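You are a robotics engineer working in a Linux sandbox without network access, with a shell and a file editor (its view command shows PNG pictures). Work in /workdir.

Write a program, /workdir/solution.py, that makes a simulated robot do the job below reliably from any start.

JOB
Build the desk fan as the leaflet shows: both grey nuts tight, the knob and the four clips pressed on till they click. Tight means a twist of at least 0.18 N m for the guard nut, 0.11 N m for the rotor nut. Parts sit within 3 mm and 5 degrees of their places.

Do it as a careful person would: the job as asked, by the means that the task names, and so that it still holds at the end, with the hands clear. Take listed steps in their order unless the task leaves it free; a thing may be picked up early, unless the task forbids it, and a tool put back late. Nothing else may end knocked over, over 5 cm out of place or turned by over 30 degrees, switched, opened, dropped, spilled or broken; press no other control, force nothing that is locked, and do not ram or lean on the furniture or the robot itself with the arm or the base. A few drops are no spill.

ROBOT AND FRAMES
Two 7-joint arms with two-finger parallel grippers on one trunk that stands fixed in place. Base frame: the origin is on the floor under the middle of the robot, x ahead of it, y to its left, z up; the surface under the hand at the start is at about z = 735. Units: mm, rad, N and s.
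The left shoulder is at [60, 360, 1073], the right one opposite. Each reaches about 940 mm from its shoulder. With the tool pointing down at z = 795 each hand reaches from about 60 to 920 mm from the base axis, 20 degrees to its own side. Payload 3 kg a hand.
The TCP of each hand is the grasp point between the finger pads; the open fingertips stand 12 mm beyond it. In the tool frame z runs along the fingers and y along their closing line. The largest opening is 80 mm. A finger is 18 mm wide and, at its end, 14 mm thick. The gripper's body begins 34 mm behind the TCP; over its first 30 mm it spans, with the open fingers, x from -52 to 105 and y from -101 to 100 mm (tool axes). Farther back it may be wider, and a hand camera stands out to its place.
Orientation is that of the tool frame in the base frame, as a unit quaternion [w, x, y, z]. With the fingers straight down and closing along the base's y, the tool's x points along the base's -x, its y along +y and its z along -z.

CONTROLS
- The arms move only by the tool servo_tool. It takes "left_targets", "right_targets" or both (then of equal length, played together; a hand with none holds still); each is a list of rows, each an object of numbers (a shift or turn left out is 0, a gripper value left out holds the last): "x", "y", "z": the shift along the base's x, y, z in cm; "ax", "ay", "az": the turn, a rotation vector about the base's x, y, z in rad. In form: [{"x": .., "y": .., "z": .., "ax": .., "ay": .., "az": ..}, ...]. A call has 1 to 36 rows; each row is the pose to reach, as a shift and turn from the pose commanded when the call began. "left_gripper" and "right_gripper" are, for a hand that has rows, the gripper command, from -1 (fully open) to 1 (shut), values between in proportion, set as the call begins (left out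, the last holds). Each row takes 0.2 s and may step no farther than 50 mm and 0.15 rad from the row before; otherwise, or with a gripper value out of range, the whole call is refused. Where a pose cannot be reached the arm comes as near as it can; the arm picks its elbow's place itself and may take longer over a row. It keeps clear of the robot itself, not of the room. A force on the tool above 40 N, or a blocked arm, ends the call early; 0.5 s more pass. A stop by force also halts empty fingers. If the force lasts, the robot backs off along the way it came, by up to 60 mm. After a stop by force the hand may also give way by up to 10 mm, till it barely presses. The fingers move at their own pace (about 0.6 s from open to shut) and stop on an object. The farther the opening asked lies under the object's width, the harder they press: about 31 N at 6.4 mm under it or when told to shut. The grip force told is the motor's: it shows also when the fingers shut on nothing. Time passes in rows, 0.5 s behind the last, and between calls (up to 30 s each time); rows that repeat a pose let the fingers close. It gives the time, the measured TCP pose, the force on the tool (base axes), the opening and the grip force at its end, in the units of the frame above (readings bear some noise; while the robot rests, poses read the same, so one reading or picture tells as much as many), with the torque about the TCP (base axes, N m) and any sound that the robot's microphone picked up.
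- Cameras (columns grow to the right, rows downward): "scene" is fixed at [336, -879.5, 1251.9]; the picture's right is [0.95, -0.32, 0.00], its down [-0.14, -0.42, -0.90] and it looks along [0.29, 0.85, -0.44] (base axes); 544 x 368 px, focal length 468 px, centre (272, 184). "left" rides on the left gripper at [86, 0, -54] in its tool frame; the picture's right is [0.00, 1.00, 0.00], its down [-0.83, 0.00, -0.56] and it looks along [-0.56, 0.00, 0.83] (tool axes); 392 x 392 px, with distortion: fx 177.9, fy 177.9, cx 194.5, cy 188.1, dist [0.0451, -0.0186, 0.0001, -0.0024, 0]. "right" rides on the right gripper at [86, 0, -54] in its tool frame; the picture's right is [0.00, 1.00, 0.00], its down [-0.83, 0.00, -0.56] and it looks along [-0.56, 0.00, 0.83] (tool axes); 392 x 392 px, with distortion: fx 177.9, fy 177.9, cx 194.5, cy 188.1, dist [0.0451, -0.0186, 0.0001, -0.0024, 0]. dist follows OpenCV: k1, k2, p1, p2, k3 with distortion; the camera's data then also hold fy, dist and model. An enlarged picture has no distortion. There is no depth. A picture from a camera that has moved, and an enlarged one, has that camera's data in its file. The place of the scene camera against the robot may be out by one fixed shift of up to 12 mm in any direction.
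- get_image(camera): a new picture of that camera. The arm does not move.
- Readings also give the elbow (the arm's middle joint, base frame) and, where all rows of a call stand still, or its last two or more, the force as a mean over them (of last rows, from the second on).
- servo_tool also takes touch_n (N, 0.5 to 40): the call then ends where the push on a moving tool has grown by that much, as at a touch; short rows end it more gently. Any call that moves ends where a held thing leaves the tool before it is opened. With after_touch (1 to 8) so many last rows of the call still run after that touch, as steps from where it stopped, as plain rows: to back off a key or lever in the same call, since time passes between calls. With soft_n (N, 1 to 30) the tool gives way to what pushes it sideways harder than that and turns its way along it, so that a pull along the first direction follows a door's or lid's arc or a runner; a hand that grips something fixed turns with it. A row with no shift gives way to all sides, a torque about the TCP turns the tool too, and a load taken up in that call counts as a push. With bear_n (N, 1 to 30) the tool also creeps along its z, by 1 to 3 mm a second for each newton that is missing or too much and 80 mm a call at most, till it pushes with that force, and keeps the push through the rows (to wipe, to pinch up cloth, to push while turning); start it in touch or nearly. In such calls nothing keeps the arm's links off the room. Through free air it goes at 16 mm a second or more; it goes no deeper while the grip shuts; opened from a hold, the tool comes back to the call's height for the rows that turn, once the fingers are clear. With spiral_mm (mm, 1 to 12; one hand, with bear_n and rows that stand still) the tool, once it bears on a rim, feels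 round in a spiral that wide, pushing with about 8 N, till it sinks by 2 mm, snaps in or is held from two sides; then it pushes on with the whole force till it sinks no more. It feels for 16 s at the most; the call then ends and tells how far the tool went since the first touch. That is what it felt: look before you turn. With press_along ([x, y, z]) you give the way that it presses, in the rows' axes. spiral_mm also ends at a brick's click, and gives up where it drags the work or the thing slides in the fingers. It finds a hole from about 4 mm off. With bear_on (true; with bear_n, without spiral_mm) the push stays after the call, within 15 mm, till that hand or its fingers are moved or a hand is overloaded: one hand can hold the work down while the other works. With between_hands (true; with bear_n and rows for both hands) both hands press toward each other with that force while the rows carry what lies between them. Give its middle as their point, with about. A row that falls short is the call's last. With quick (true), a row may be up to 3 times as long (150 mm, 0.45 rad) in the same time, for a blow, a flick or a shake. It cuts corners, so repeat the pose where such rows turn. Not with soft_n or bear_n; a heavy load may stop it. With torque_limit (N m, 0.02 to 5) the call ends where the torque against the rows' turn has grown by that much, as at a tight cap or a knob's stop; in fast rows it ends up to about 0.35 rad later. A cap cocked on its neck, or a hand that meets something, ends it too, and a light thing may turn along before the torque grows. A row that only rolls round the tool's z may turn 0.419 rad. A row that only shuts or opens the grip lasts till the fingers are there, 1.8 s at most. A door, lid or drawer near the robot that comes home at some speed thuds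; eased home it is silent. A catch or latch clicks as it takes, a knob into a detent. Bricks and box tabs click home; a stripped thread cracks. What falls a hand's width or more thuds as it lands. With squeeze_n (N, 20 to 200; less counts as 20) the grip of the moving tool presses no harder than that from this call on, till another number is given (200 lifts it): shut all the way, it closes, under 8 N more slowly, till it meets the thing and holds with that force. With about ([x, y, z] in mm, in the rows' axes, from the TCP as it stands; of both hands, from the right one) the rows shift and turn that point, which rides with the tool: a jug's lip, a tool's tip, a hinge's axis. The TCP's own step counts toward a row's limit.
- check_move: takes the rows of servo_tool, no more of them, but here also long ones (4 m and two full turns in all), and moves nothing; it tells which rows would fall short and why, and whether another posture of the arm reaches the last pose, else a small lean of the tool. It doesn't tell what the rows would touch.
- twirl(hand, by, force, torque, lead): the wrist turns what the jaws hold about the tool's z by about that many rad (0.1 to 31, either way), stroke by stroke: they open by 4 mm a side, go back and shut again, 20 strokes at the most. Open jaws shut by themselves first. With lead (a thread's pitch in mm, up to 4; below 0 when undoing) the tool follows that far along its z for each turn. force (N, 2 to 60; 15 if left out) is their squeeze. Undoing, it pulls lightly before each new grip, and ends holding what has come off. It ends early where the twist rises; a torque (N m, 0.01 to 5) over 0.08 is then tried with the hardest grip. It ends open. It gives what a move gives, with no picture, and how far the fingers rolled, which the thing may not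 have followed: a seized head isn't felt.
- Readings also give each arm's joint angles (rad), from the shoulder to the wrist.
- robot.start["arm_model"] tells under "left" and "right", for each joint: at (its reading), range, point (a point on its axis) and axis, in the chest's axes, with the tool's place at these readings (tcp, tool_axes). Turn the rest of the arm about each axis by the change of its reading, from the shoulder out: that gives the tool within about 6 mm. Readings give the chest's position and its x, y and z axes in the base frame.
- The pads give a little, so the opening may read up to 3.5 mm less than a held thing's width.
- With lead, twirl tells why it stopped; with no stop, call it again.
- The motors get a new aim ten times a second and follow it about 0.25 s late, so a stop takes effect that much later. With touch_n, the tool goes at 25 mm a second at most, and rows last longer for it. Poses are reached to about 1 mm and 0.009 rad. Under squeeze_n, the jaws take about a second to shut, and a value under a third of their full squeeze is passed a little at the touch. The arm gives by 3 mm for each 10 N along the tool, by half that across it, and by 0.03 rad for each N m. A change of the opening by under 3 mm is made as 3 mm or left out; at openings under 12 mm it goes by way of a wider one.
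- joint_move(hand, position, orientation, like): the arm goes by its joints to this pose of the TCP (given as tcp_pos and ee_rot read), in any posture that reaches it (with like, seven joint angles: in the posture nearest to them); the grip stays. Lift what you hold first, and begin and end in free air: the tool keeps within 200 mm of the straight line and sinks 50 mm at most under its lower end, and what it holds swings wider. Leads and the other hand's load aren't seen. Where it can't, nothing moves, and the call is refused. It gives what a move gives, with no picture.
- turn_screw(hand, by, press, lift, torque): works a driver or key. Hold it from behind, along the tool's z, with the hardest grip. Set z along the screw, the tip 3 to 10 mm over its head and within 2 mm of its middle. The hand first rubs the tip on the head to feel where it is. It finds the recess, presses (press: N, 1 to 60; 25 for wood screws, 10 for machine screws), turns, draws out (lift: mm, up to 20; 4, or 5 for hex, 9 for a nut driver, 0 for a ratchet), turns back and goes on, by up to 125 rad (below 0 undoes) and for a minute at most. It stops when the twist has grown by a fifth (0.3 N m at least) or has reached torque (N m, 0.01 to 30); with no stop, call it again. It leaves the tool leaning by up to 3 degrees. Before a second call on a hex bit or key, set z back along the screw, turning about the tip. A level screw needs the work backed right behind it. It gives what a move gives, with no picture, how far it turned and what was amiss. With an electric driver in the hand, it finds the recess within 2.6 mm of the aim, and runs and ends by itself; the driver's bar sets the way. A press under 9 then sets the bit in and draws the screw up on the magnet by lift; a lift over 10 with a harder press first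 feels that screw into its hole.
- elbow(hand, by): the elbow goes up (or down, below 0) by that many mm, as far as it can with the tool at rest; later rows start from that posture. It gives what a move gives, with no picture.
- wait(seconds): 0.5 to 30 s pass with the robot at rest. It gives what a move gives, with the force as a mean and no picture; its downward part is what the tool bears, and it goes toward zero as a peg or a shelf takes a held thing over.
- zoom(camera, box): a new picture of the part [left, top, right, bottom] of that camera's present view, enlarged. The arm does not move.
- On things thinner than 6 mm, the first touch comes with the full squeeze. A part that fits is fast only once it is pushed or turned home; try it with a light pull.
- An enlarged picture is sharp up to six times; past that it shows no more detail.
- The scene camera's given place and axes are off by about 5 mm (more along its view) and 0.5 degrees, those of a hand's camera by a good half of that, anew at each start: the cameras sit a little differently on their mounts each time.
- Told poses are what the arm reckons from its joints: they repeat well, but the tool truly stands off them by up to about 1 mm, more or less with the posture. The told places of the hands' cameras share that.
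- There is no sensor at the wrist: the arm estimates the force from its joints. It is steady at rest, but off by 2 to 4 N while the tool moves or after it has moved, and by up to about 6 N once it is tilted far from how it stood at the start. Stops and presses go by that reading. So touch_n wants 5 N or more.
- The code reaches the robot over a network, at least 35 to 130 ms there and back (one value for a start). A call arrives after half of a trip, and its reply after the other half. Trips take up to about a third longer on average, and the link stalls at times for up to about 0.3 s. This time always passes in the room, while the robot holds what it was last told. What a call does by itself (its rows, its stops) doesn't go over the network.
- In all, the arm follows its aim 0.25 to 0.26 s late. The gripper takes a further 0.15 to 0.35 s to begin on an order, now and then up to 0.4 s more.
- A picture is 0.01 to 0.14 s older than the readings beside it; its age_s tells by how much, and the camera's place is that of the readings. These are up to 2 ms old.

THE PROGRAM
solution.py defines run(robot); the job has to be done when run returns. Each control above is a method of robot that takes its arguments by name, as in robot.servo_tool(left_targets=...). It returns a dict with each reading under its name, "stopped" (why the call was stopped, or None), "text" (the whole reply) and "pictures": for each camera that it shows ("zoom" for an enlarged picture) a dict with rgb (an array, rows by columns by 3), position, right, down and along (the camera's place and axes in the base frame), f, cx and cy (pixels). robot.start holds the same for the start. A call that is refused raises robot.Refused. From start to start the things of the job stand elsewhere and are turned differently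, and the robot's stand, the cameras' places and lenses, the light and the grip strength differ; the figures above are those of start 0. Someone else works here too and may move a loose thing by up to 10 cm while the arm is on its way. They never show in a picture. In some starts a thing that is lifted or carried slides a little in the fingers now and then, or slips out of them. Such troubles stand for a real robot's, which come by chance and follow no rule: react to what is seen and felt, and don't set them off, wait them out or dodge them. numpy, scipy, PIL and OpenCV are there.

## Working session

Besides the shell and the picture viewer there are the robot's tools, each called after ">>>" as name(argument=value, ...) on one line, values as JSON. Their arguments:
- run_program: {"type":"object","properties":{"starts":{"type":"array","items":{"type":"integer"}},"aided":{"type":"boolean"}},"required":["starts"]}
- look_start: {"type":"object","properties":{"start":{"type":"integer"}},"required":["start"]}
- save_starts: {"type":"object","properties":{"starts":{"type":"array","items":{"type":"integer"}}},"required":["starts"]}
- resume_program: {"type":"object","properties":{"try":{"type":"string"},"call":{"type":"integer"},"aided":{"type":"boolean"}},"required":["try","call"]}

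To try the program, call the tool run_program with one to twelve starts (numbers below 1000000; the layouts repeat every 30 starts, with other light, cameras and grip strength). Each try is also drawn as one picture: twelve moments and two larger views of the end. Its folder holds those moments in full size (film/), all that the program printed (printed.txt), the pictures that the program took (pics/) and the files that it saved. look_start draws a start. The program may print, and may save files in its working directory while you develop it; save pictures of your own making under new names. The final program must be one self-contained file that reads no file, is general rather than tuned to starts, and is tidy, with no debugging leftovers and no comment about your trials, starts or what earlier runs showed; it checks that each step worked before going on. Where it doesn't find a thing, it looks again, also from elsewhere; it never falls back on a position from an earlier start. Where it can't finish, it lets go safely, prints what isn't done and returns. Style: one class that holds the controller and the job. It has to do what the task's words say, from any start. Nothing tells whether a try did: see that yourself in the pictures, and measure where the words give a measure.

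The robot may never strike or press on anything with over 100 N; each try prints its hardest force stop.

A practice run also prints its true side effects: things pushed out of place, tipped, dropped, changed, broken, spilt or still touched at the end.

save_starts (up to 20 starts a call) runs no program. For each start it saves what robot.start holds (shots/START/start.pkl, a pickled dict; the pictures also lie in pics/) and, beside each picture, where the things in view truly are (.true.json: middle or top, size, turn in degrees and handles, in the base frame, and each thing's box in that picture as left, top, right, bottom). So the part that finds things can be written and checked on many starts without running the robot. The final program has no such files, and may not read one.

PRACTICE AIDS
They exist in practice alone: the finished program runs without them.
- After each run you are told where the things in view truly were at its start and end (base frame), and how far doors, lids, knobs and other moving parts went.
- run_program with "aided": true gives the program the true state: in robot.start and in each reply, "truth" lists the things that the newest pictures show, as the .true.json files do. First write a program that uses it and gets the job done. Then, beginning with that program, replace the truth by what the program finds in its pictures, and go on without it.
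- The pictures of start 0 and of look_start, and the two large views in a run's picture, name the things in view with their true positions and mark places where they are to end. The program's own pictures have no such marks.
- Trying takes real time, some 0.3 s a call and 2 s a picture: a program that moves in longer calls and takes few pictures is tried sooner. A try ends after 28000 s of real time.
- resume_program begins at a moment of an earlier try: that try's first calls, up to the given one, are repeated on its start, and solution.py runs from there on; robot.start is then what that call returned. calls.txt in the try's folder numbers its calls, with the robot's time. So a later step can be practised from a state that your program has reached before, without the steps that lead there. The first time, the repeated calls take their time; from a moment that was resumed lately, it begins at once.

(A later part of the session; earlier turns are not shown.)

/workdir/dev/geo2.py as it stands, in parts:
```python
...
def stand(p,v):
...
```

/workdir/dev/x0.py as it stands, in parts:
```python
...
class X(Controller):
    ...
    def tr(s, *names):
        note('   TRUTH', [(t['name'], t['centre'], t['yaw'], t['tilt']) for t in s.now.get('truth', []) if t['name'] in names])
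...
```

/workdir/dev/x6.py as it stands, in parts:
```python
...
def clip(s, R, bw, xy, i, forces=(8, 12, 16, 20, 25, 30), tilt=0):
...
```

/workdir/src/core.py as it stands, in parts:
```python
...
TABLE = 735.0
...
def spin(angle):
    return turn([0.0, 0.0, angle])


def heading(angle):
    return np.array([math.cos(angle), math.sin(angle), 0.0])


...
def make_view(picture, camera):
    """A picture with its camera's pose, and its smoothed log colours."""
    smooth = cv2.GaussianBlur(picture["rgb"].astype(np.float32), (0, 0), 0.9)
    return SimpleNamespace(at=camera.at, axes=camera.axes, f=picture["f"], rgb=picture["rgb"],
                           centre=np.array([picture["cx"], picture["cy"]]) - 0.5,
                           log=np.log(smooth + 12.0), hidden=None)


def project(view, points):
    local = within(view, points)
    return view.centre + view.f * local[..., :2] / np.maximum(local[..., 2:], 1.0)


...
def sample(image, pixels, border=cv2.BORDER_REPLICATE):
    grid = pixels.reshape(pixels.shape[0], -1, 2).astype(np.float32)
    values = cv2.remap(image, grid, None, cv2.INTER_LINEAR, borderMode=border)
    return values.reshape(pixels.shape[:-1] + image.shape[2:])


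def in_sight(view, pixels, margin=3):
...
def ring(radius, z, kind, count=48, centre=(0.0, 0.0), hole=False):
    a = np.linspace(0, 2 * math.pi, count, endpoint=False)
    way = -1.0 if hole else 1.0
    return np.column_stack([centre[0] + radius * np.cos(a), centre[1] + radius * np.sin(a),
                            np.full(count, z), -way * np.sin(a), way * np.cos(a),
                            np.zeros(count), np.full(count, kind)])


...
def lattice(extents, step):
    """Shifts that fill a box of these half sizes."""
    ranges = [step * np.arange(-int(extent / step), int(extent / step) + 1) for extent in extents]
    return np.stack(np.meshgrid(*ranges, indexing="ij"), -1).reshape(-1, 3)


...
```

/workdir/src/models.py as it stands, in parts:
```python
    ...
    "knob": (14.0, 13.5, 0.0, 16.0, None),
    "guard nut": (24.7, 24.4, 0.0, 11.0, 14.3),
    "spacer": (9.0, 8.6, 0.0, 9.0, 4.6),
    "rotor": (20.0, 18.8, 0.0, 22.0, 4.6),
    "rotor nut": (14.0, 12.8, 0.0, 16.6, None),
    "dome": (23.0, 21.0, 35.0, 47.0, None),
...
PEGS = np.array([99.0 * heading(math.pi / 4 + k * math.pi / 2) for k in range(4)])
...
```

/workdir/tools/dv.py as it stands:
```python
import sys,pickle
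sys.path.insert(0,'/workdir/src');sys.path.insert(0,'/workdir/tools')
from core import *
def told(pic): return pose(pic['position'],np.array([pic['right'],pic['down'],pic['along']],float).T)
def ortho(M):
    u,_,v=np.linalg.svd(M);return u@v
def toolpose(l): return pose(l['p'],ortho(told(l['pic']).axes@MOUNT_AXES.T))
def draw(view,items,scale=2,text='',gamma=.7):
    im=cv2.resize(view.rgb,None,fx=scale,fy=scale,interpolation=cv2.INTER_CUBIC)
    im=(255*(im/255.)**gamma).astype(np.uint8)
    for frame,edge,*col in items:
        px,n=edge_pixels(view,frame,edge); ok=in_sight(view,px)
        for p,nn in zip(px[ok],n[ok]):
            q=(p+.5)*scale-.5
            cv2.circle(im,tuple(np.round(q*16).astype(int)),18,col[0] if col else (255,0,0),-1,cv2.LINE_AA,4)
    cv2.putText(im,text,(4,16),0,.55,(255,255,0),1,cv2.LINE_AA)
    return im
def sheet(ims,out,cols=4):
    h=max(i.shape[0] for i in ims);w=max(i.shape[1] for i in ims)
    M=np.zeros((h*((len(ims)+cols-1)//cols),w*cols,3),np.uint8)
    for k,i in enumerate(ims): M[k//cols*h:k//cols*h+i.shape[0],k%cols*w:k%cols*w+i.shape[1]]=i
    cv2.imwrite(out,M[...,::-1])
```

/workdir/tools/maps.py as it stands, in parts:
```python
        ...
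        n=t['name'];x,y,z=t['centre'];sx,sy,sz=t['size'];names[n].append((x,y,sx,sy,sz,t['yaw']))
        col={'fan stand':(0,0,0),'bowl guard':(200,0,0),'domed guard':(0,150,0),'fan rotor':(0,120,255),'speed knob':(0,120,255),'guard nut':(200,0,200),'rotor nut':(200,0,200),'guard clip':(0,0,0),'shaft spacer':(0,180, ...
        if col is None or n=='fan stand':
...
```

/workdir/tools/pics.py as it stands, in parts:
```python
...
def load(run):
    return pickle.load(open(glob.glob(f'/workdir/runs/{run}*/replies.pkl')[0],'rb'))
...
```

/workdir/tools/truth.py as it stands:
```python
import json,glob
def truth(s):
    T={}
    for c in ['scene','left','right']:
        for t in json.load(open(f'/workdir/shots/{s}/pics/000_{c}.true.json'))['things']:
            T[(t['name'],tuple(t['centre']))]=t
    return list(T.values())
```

View /workdir/v/a.png

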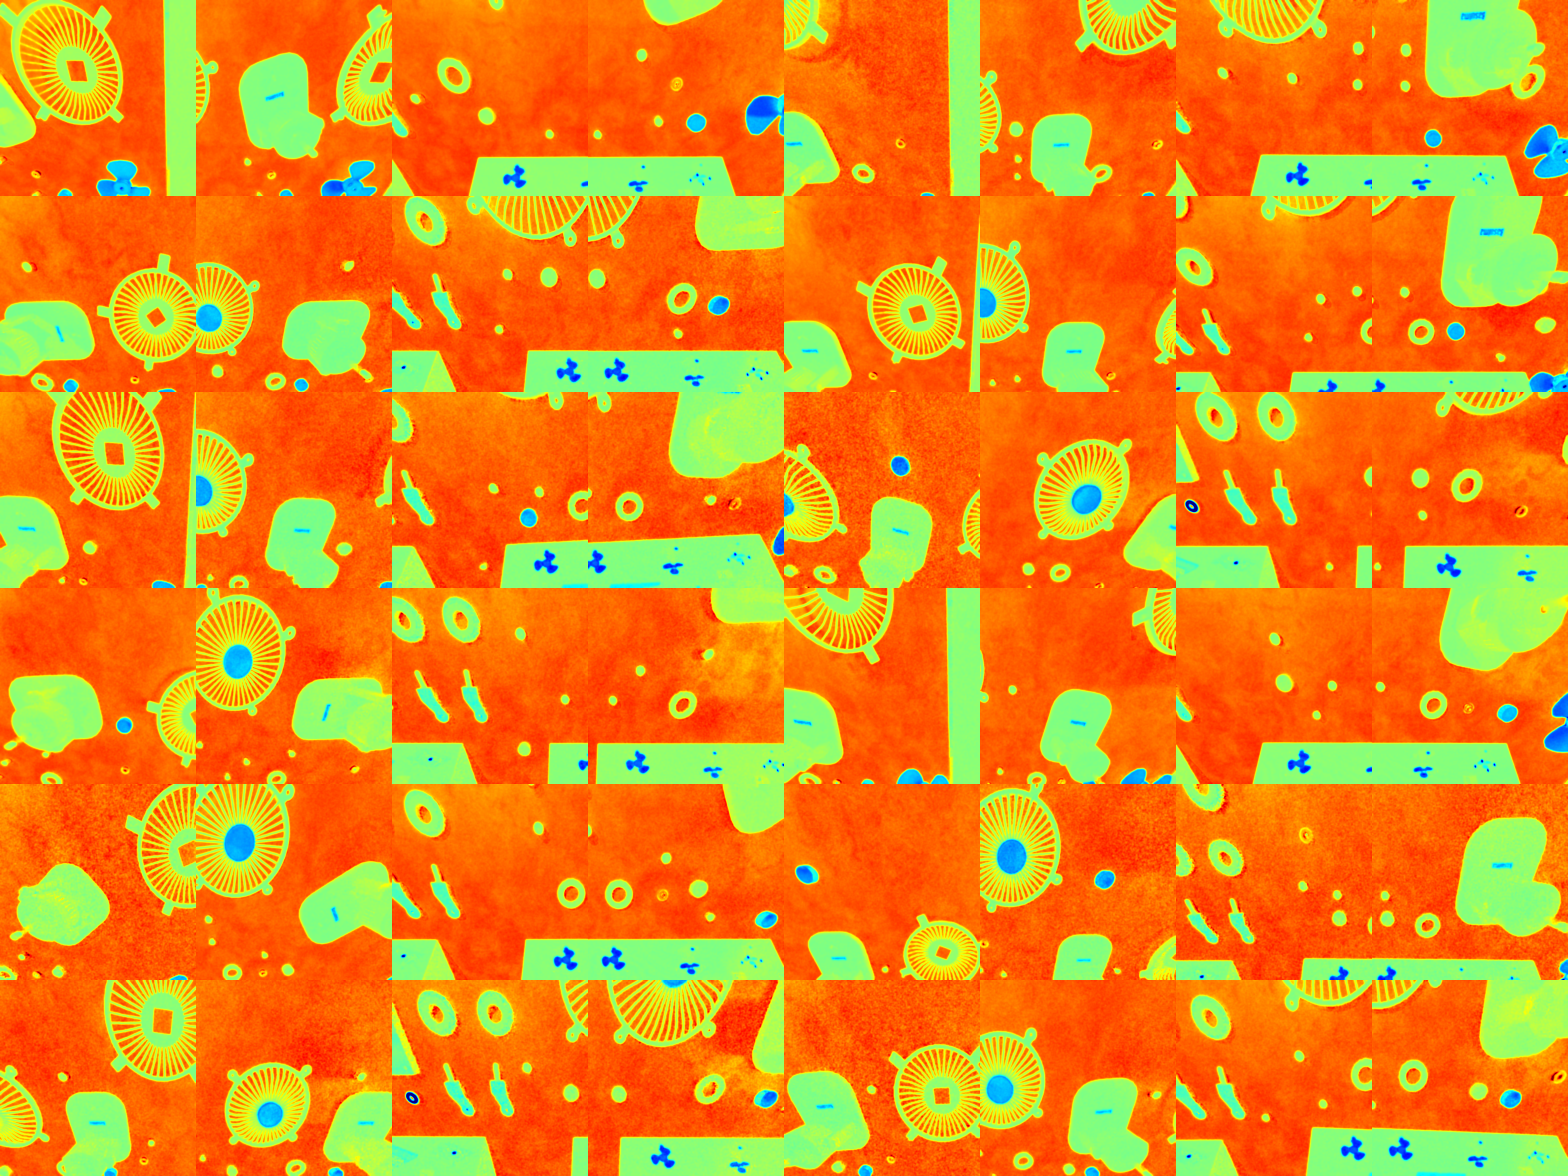

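```bash
cd /workdir && python - <<'EOF'
import sys;sys.path.insert(0,'tools')
from truth import truth
print(set(t['foot_top_z'][0] for s in range(30) for t in truth(s) if t['name'] in('fan stand','guard clip')))
import pickle
d=pickle.load(open('shots/3/start.pkl','rb'));print(d.keys());print(d['arm_model']['left'])
import numpy as np
P=np.array([[*(lambda d:(d['left_tcp_pos']+d['right_tcp_pos']+d['left_ee_rot']+d['right_ee_rot']))(pickle.load(open(f'shots/{s}/start.pkl','rb')))] for s in range(30)]);print(P.min(0),P.max(0))
EOF
cat > src/survey.py <<'EOF'
# The table is mapped on a grid of cells; CELLS holds their x and y.
CELL = 2.5
CELLS = np.stack(np.meshgrid(np.arange(100, 1150, CELL), np.arange(-750, 750, CELL), indexing="ij"), -1)
SOLID, ORANGE_TINT, BRASS_TINT, GREY_TINT, BARE = range(5)
HUE_WEIGHTS = np.array([[-.7, 1, -.3], [1, 0, -1], [1, -1, 0], [.33, .33, .33]], np.float32)


def ramp(values, low, high):
    return np.clip((values - low) / (high - low), 0, 1)


def mat_hue(views):
    """The usual greenness, warmth, redness and brightness of the mat in these views."""
    hues = np.vstack([view.log[::4, ::4].reshape(-1, 3) for view in views]) @ HUE_WEIGHTS.T
    return np.median(hues[hues[:, 0] > 0.55 * np.percentile(hues[:, 0], 85)], axis=0)


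def tints(view, mat):
    """For each pixel: how far it is not mat, orange, brass and dark grey."""
    green, warm, red, bright = np.moveaxis(view.log @ HUE_WEIGHTS.T - mat.astype(np.float32), -1, 0)
    neutral, yellow = ramp(-green, 0.04, 0.12), ramp(warm, 0.15, 0.35)
    orange = ramp(-green, 0.26, 0.34) * yellow
    grey = neutral * (1 - yellow) * ramp(warm, -0.45, -0.3) * ramp(-bright, -0.65, -0.4)
    return np.dstack([np.maximum(neutral, yellow), orange, yellow * (1 - orange), grey])


def overhead(views, z):
    """Maps of what all views agree stands at this height over the table."""
    points = np.dstack([CELLS, np.full(CELLS.shape[:2], TABLE + z)])
    bare, colours = np.zeros(CELLS.shape[:2], np.float32), np.zeros((*CELLS.shape[:2], 4), np.float32)
    for view in views:
        pixels = project(view, points)
        tint, seen = sample(view.tints, pixels), in_sight(view, pixels, 1)
        bare = np.maximum(bare, (1 - tint[..., SOLID]) * seen)
        colours = np.maximum(colours, tint * seen[..., None])
    return np.dstack([colours * (1 - bare[..., None]), bare])


def band(inner, outer, centre=(0.0, 0.0)):
    """Points that fill a flat ring."""
    points = lattice((outer, outer, 0), 1.0)[:, :2]
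    return points[(np.hypot(*points.T) >= inner) & (np.hypot(*points.T) <= outer)] + centre


def base_band(inner, outer):
    """Points that lie this far outside the foot of the stand."""
    points = lattice((140, 140, 0), 2.0)[:, :2]
    beyond = np.hypot(*np.maximum(np.abs(points - (25, 0)) - (40, 20), 0).T) - 40
    return points[(beyond >= inner) & (beyond <= outer)]


TABS = np.vstack([band(0, 7, peg[:2]) for peg in PEGS])
# What a thing looks like from above: terms of tint, height and points.
PATTERNS = {
    "stand": [(SOLID, 10, base_band(-12, -4)), (BARE, 10, base_band(5, 12)), (SOLID, 115, band(15, 28))],
    "bowl": [(SOLID, 30, band(82, 86)), (BARE, 30, band(91, 96)), (SOLID, 6, band(25, 33)), (BARE, 6, band(0, 12)),
             (SOLID, 30, TABS)],
    "dome": [(SOLID, 6, band(82, 86)), (BARE, 6, band(91, 96)), (ORANGE_TINT, 44, band(0, 19)), (SOLID, 6, TABS)],
    "rotor": [(ORANGE_TINT, 10, band(10, 18)), (ORANGE_TINT, 10, band(35, 55)), (BARE, 10, band(71, 76))],
    "knob": [(ORANGE_TINT, 6, band(0, 11)), (BARE, 6, band(18, 22))],
    "guard nut": [(GREY_TINT, 6, band(17, 22)), (BARE, 6, band(6, 11)), (BARE, 6, band(29, 33))],
    "spacer": [(BRASS_TINT, 6, band(0, 8)), (BARE, 6, band(13, 17))],
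    "rotor nut": [(GREY_TINT, 6, band(0, 12)), (BARE, 6, band(18, 22))],
    "clip": [(GREY_TINT, 6, band(0, 6)), (BARE, 6, band(11, 15))],
}
SYMMETRY = {"stand": 2 * math.pi, "bowl": math.pi / 2, "dome": math.pi / 2}


def match(levels, name):
    """For each cell: how well the thing's pattern fits there, and at which yaw."""
    yaws = np.arange(0, SYMMETRY.get(name, 0.1), 0.13)
    best, best_yaw = np.zeros(CELLS.shape[:2], np.float32), np.zeros(CELLS.shape[:2])
    for yaw in yaws:
        score = 1.0
        for tint, z, points in PATTERNS[name]:
            points = points @ spin(yaw)[:2, :2].T / CELL
            half = int(np.abs(points).max()) + 1.5
            kernel = np.histogram2d(*points.T, bins=int(2 * half), range=[[-half, half]] * 2)[0] / len(points)
            score = score * cv2.filter2D(levels(z)[..., tint], -1, kernel, borderType=cv2.BORDER_CONSTANT)
        best_yaw[score > best] = yaw
        best = np.maximum(best, score)
    return best, best_yaw
EOF
cat > dev/sv0.py <<'EOF'
import sys,pickle,time,functools
sys.path.insert(0,'/workdir/tools')
exec(''.join(open('/workdir/src/'+f).read() for f in('core.py','models.py','survey.py')))
from truth import truth
from dv import told
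N={'stand':'fan stand','bowl':'bowl guard','dome':'domed guard','rotor':'fan rotor','knob':'speed knob','guard nut':'guard nut','spacer':'shaft spacer','rotor nut':'rotor nut','clip':'guard clip'}
ims=[]
for s in (0,1,2,3,6,9,10,14,16,21,25,27):
    L=[l for l in pickle.load(open(f'/workdir/runs/006_start{s}/log.pkl','rb')) if l['tag']=='sv2' and l['box'][1]==0]
    t0=time.time();views=[]
    for h in('left','right'):
        vs=[make_view(l['pic'],told(l['pic'])) for l in L if l['hand']==h];m=mat_hue(vs)
        for v in vs: v.tints=tints(v,m)
        views+=vs
    lv=functools.lru_cache(None)(lambda z:overhead(views,z))
    T=truth(s);out=f'{s}: '
    for n in N:
        sc,yw=match(lv,n);tr=[]
        for t in T:
            if t['name']==N[n]:
                c=np.array(t['centre'][:2])
                if n=='stand': c=c-25*heading(math.radians(t['yaw']-90))[:2]
                d=np.linalg.norm(CELLS-c,axis=2);i=np.unravel_index(np.argmax(sc*(d<15)),d.shape);tr.append('%.2f(%d)'%(sc[i],d[i]));sc[d<(110 if n in('stand','bowl','dome','rotor') else 28)]=0
        out+=f"{n[:7]} {' '.join(tr)}/{sc.max():.2f}  "
    print(out.replace('0.','.'),'%.1fs'%(time.time()-t0))
    o=lv(6);ims.append((255*np.dstack([o[...,BRASS_TINT]+o[...,ORANGE_TINT],.4*o[...,BARE]+o[...,BRASS_TINT],o[...,GREY_TINT]+.3*o[...,SOLID]]).clip(0,1)).astype(np.uint8)[::-1,::-1,::-1][40:340,70:590])
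cv2.imwrite('/workdir/v/a.png',np.vstack([np.hstack(ims[i:i+3]) for i in range(0,12,3)]))
EOF
python dev/sv0.py
```

```text
{735.0}
dict_keys(['stopped', 'text', 't', 'left_tcp_pos', 'left_ee_rot', 'left_force', 'left_moment', 'left_width', 'left_grasp_force', 'left_joint angles', 'left_elbow', 'right_tcp_pos', 'right_ee_rot', 'right_force', 'right_moment', 'right_width', 'right_grasp_force', 'right_joint angles', 'right_elbow', 'chest position', 'chest axes', 'pictures', 'arm_model'])
{'at': [0.15324, -0.04416, 0.05166, 2.23105, 0.00227, 0.954, 0.20316], 'range': [[-2.86234, 2.86234], [-1.72788, 1.72788], [-2.86234, 2.86234], [0.10472, 3.03687], [-2.86234, 2.86234], [-0.57596, 3.12414], [-3.64774, 2.07694]], 'point': [[60.0, 360.0, 0.0], [60.0, 360.0, 0.0], [46.2, 362.1, 315.7], [126.9, 345.4, 319.3], [480.5, 272.3, 164.7], [480.5, 272.3, 164.7], [566.8, 254.6, 57.8]], 'axis': [[0.0, 0.0, -1.0], [0.1526, 0.9883, 0.0], [0.0436, -0.0067, -0.999], [0.2033, 0.9791, 0.0023], [-0.7993, 0.1646, 0.5779], [0.202, 0.9794, 0.0004], [-0.0007, -0.0003, 1.0]], 'slides': [False, False, False, False, False, False, False], 'tcp': [566.8, 254.6, -42.2], 'tool_axes': [[-1.0, 0.0003, -0.0007], [0.0003, 1.0, 0.0003], [0.0007, 0.0003, -1.0]]}
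[ 4.8140e+02  9.1000e+01  1.0127e+03  4.0720e+02 -3.5990e+02  1.0139e+03
 -1.0000e-03 -2.0000e-03  1.0000e+00 -1.0000e-03 -1.0000e-03 -1.0000e-03
  1.0000e+00 -1.0000e-03] [ 6.6820e+02  4.5940e+02  1.1215e+03  6.3180e+02 -4.8500e+01  1.1185e+03
  1.0000e-03  1.0000e-03  1.0000e+00  1.0000e-03  1.0000e-03  1.0000e-03
  1.0000e+00  1.0000e-03]
0: stand .99(2)/.42  bowl .59(4)/.11  dome .25(4)/.10  rotor .31(4)/.02  knob .49(3)/.50  guard n .99(5)/.34  spacer .89(3)/.55  rotor n .98(5)/.58  clip .98(7) .90(5) .90(4) .78(11)/.67   3.4s
1: stand .99(7)/.39  bowl .63(2)/.12  dome .25(7)/.09  rotor .19(6)/.02  knob .73(7)/.47  guard n .77(6)/.64  spacer .86(5)/.56  rotor n .98(5)/.60  clip .03(3) .13(5) .75(4) .99(1)/.73   3.3s
2: stand 1.00(4)/.42  bowl .35(3)/.12  dome .37(5)/.13  rotor .19(11)/.02  knob .43(3)/.47  guard n .96(1)/.40  spacer 1.00(4)/.57  rotor n .87(5)/.59  clip .83(1) .09(2) .77(0) .91(3)/.71   3.3s
3: stand .98(1)/.39  bowl .65(2)/.11  dome .23(1)/.09  rotor .08(13)/.02  knob .57(3)/.55  guard n .99(4)/.69  spacer .93(3)/.54  rotor n .98(2)/.60  clip .54(1) .94(0) .53(2) .80(3)/.68   3.2s
6: stand .99(4)/.38  bowl .35(6)/.14  dome .18(2)/.12  rotor .16(9)/.02  knob .62(3)/.47  guard n .96(0)/.60  spacer .86(2)/.47  rotor n .79(2)/.55  clip .36(2) .87(2) .15(4) .83(2)/.77   3.3s
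9: stand .99(5)/.40  bowl .19(6)/.16  dome .22(3)/.10  rotor .16(14)/.05  knob .71(4)/.75  guard n .95(5)/.68  spacer .94(6)/.59  rotor n .97(4)/.72  clip .25(4) .92(7) .83(4) .64(6)/.67   3.3s
10: stand 1.00(0)/.44  bowl .00(776)/.11  dome .36(5)/.09  rotor .18(14)/.02  knob .40(3)/.45  guard n .99(3)/.34  spacer .89(3)/.55  rotor n 1.00(4)/.58  clip .89(3) .91(3) .86(6) .87(4)/.78   3.3s
14: stand .98(1)/.41  bowl .62(1)/.11  dome .31(3)/.05  rotor .11(5)/.01  knob .49(2)/.34  guard n .98(3)/.54  spacer .89(2)/.59  rotor n .85(3)/.60  clip .11(3) .83(4) .80(6) .97(3)/.77   3.3s
16: stand .98(1)/.44  bowl .64(4)/.14  dome .23(4)/.13  rotor .08(14)/.05  knob .79(5)/.75  guard n .58(3)/.80  spacer .77(3)/.54  rotor n .71(4)/.67  clip .96(0) .98(7) .35(2) .75(4)/.79   3.3s
21: stand .99(1)/.42  bowl .01(4)/.13  dome .44(2)/.11  rotor .20(9)/.02  knob .60(1)/.50  guard n .96(2)/.41  spacer 1.00(0)/.55  rotor n .99(2)/.70  clip .96(0) .97(2) .91(2) .89(3)/.68   3.3s
25: stand 1.00(1)/.40  bowl .86(1)/.11  dome .40(3)/.03  rotor .06(14)/.01  knob .67(2)/.33  guard n .95(2)/.56  spacer .97(2)/.58  rotor n 1.00(4)/.58  clip .86(5) .83(6) .94(4) .61(2)/.71   3.3s
27: stand .98(2)/.40  bowl .61(2)/.12  dome .26(7)/.13  rotor .14(14)/.02  knob .75(4)/.44  guard n .89(5)/.59  spacer .78(3)/.55  rotor n .77(4)/.59  clip .40(4) .77(9) .97(11) .93(10)/.82   3.3s
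```

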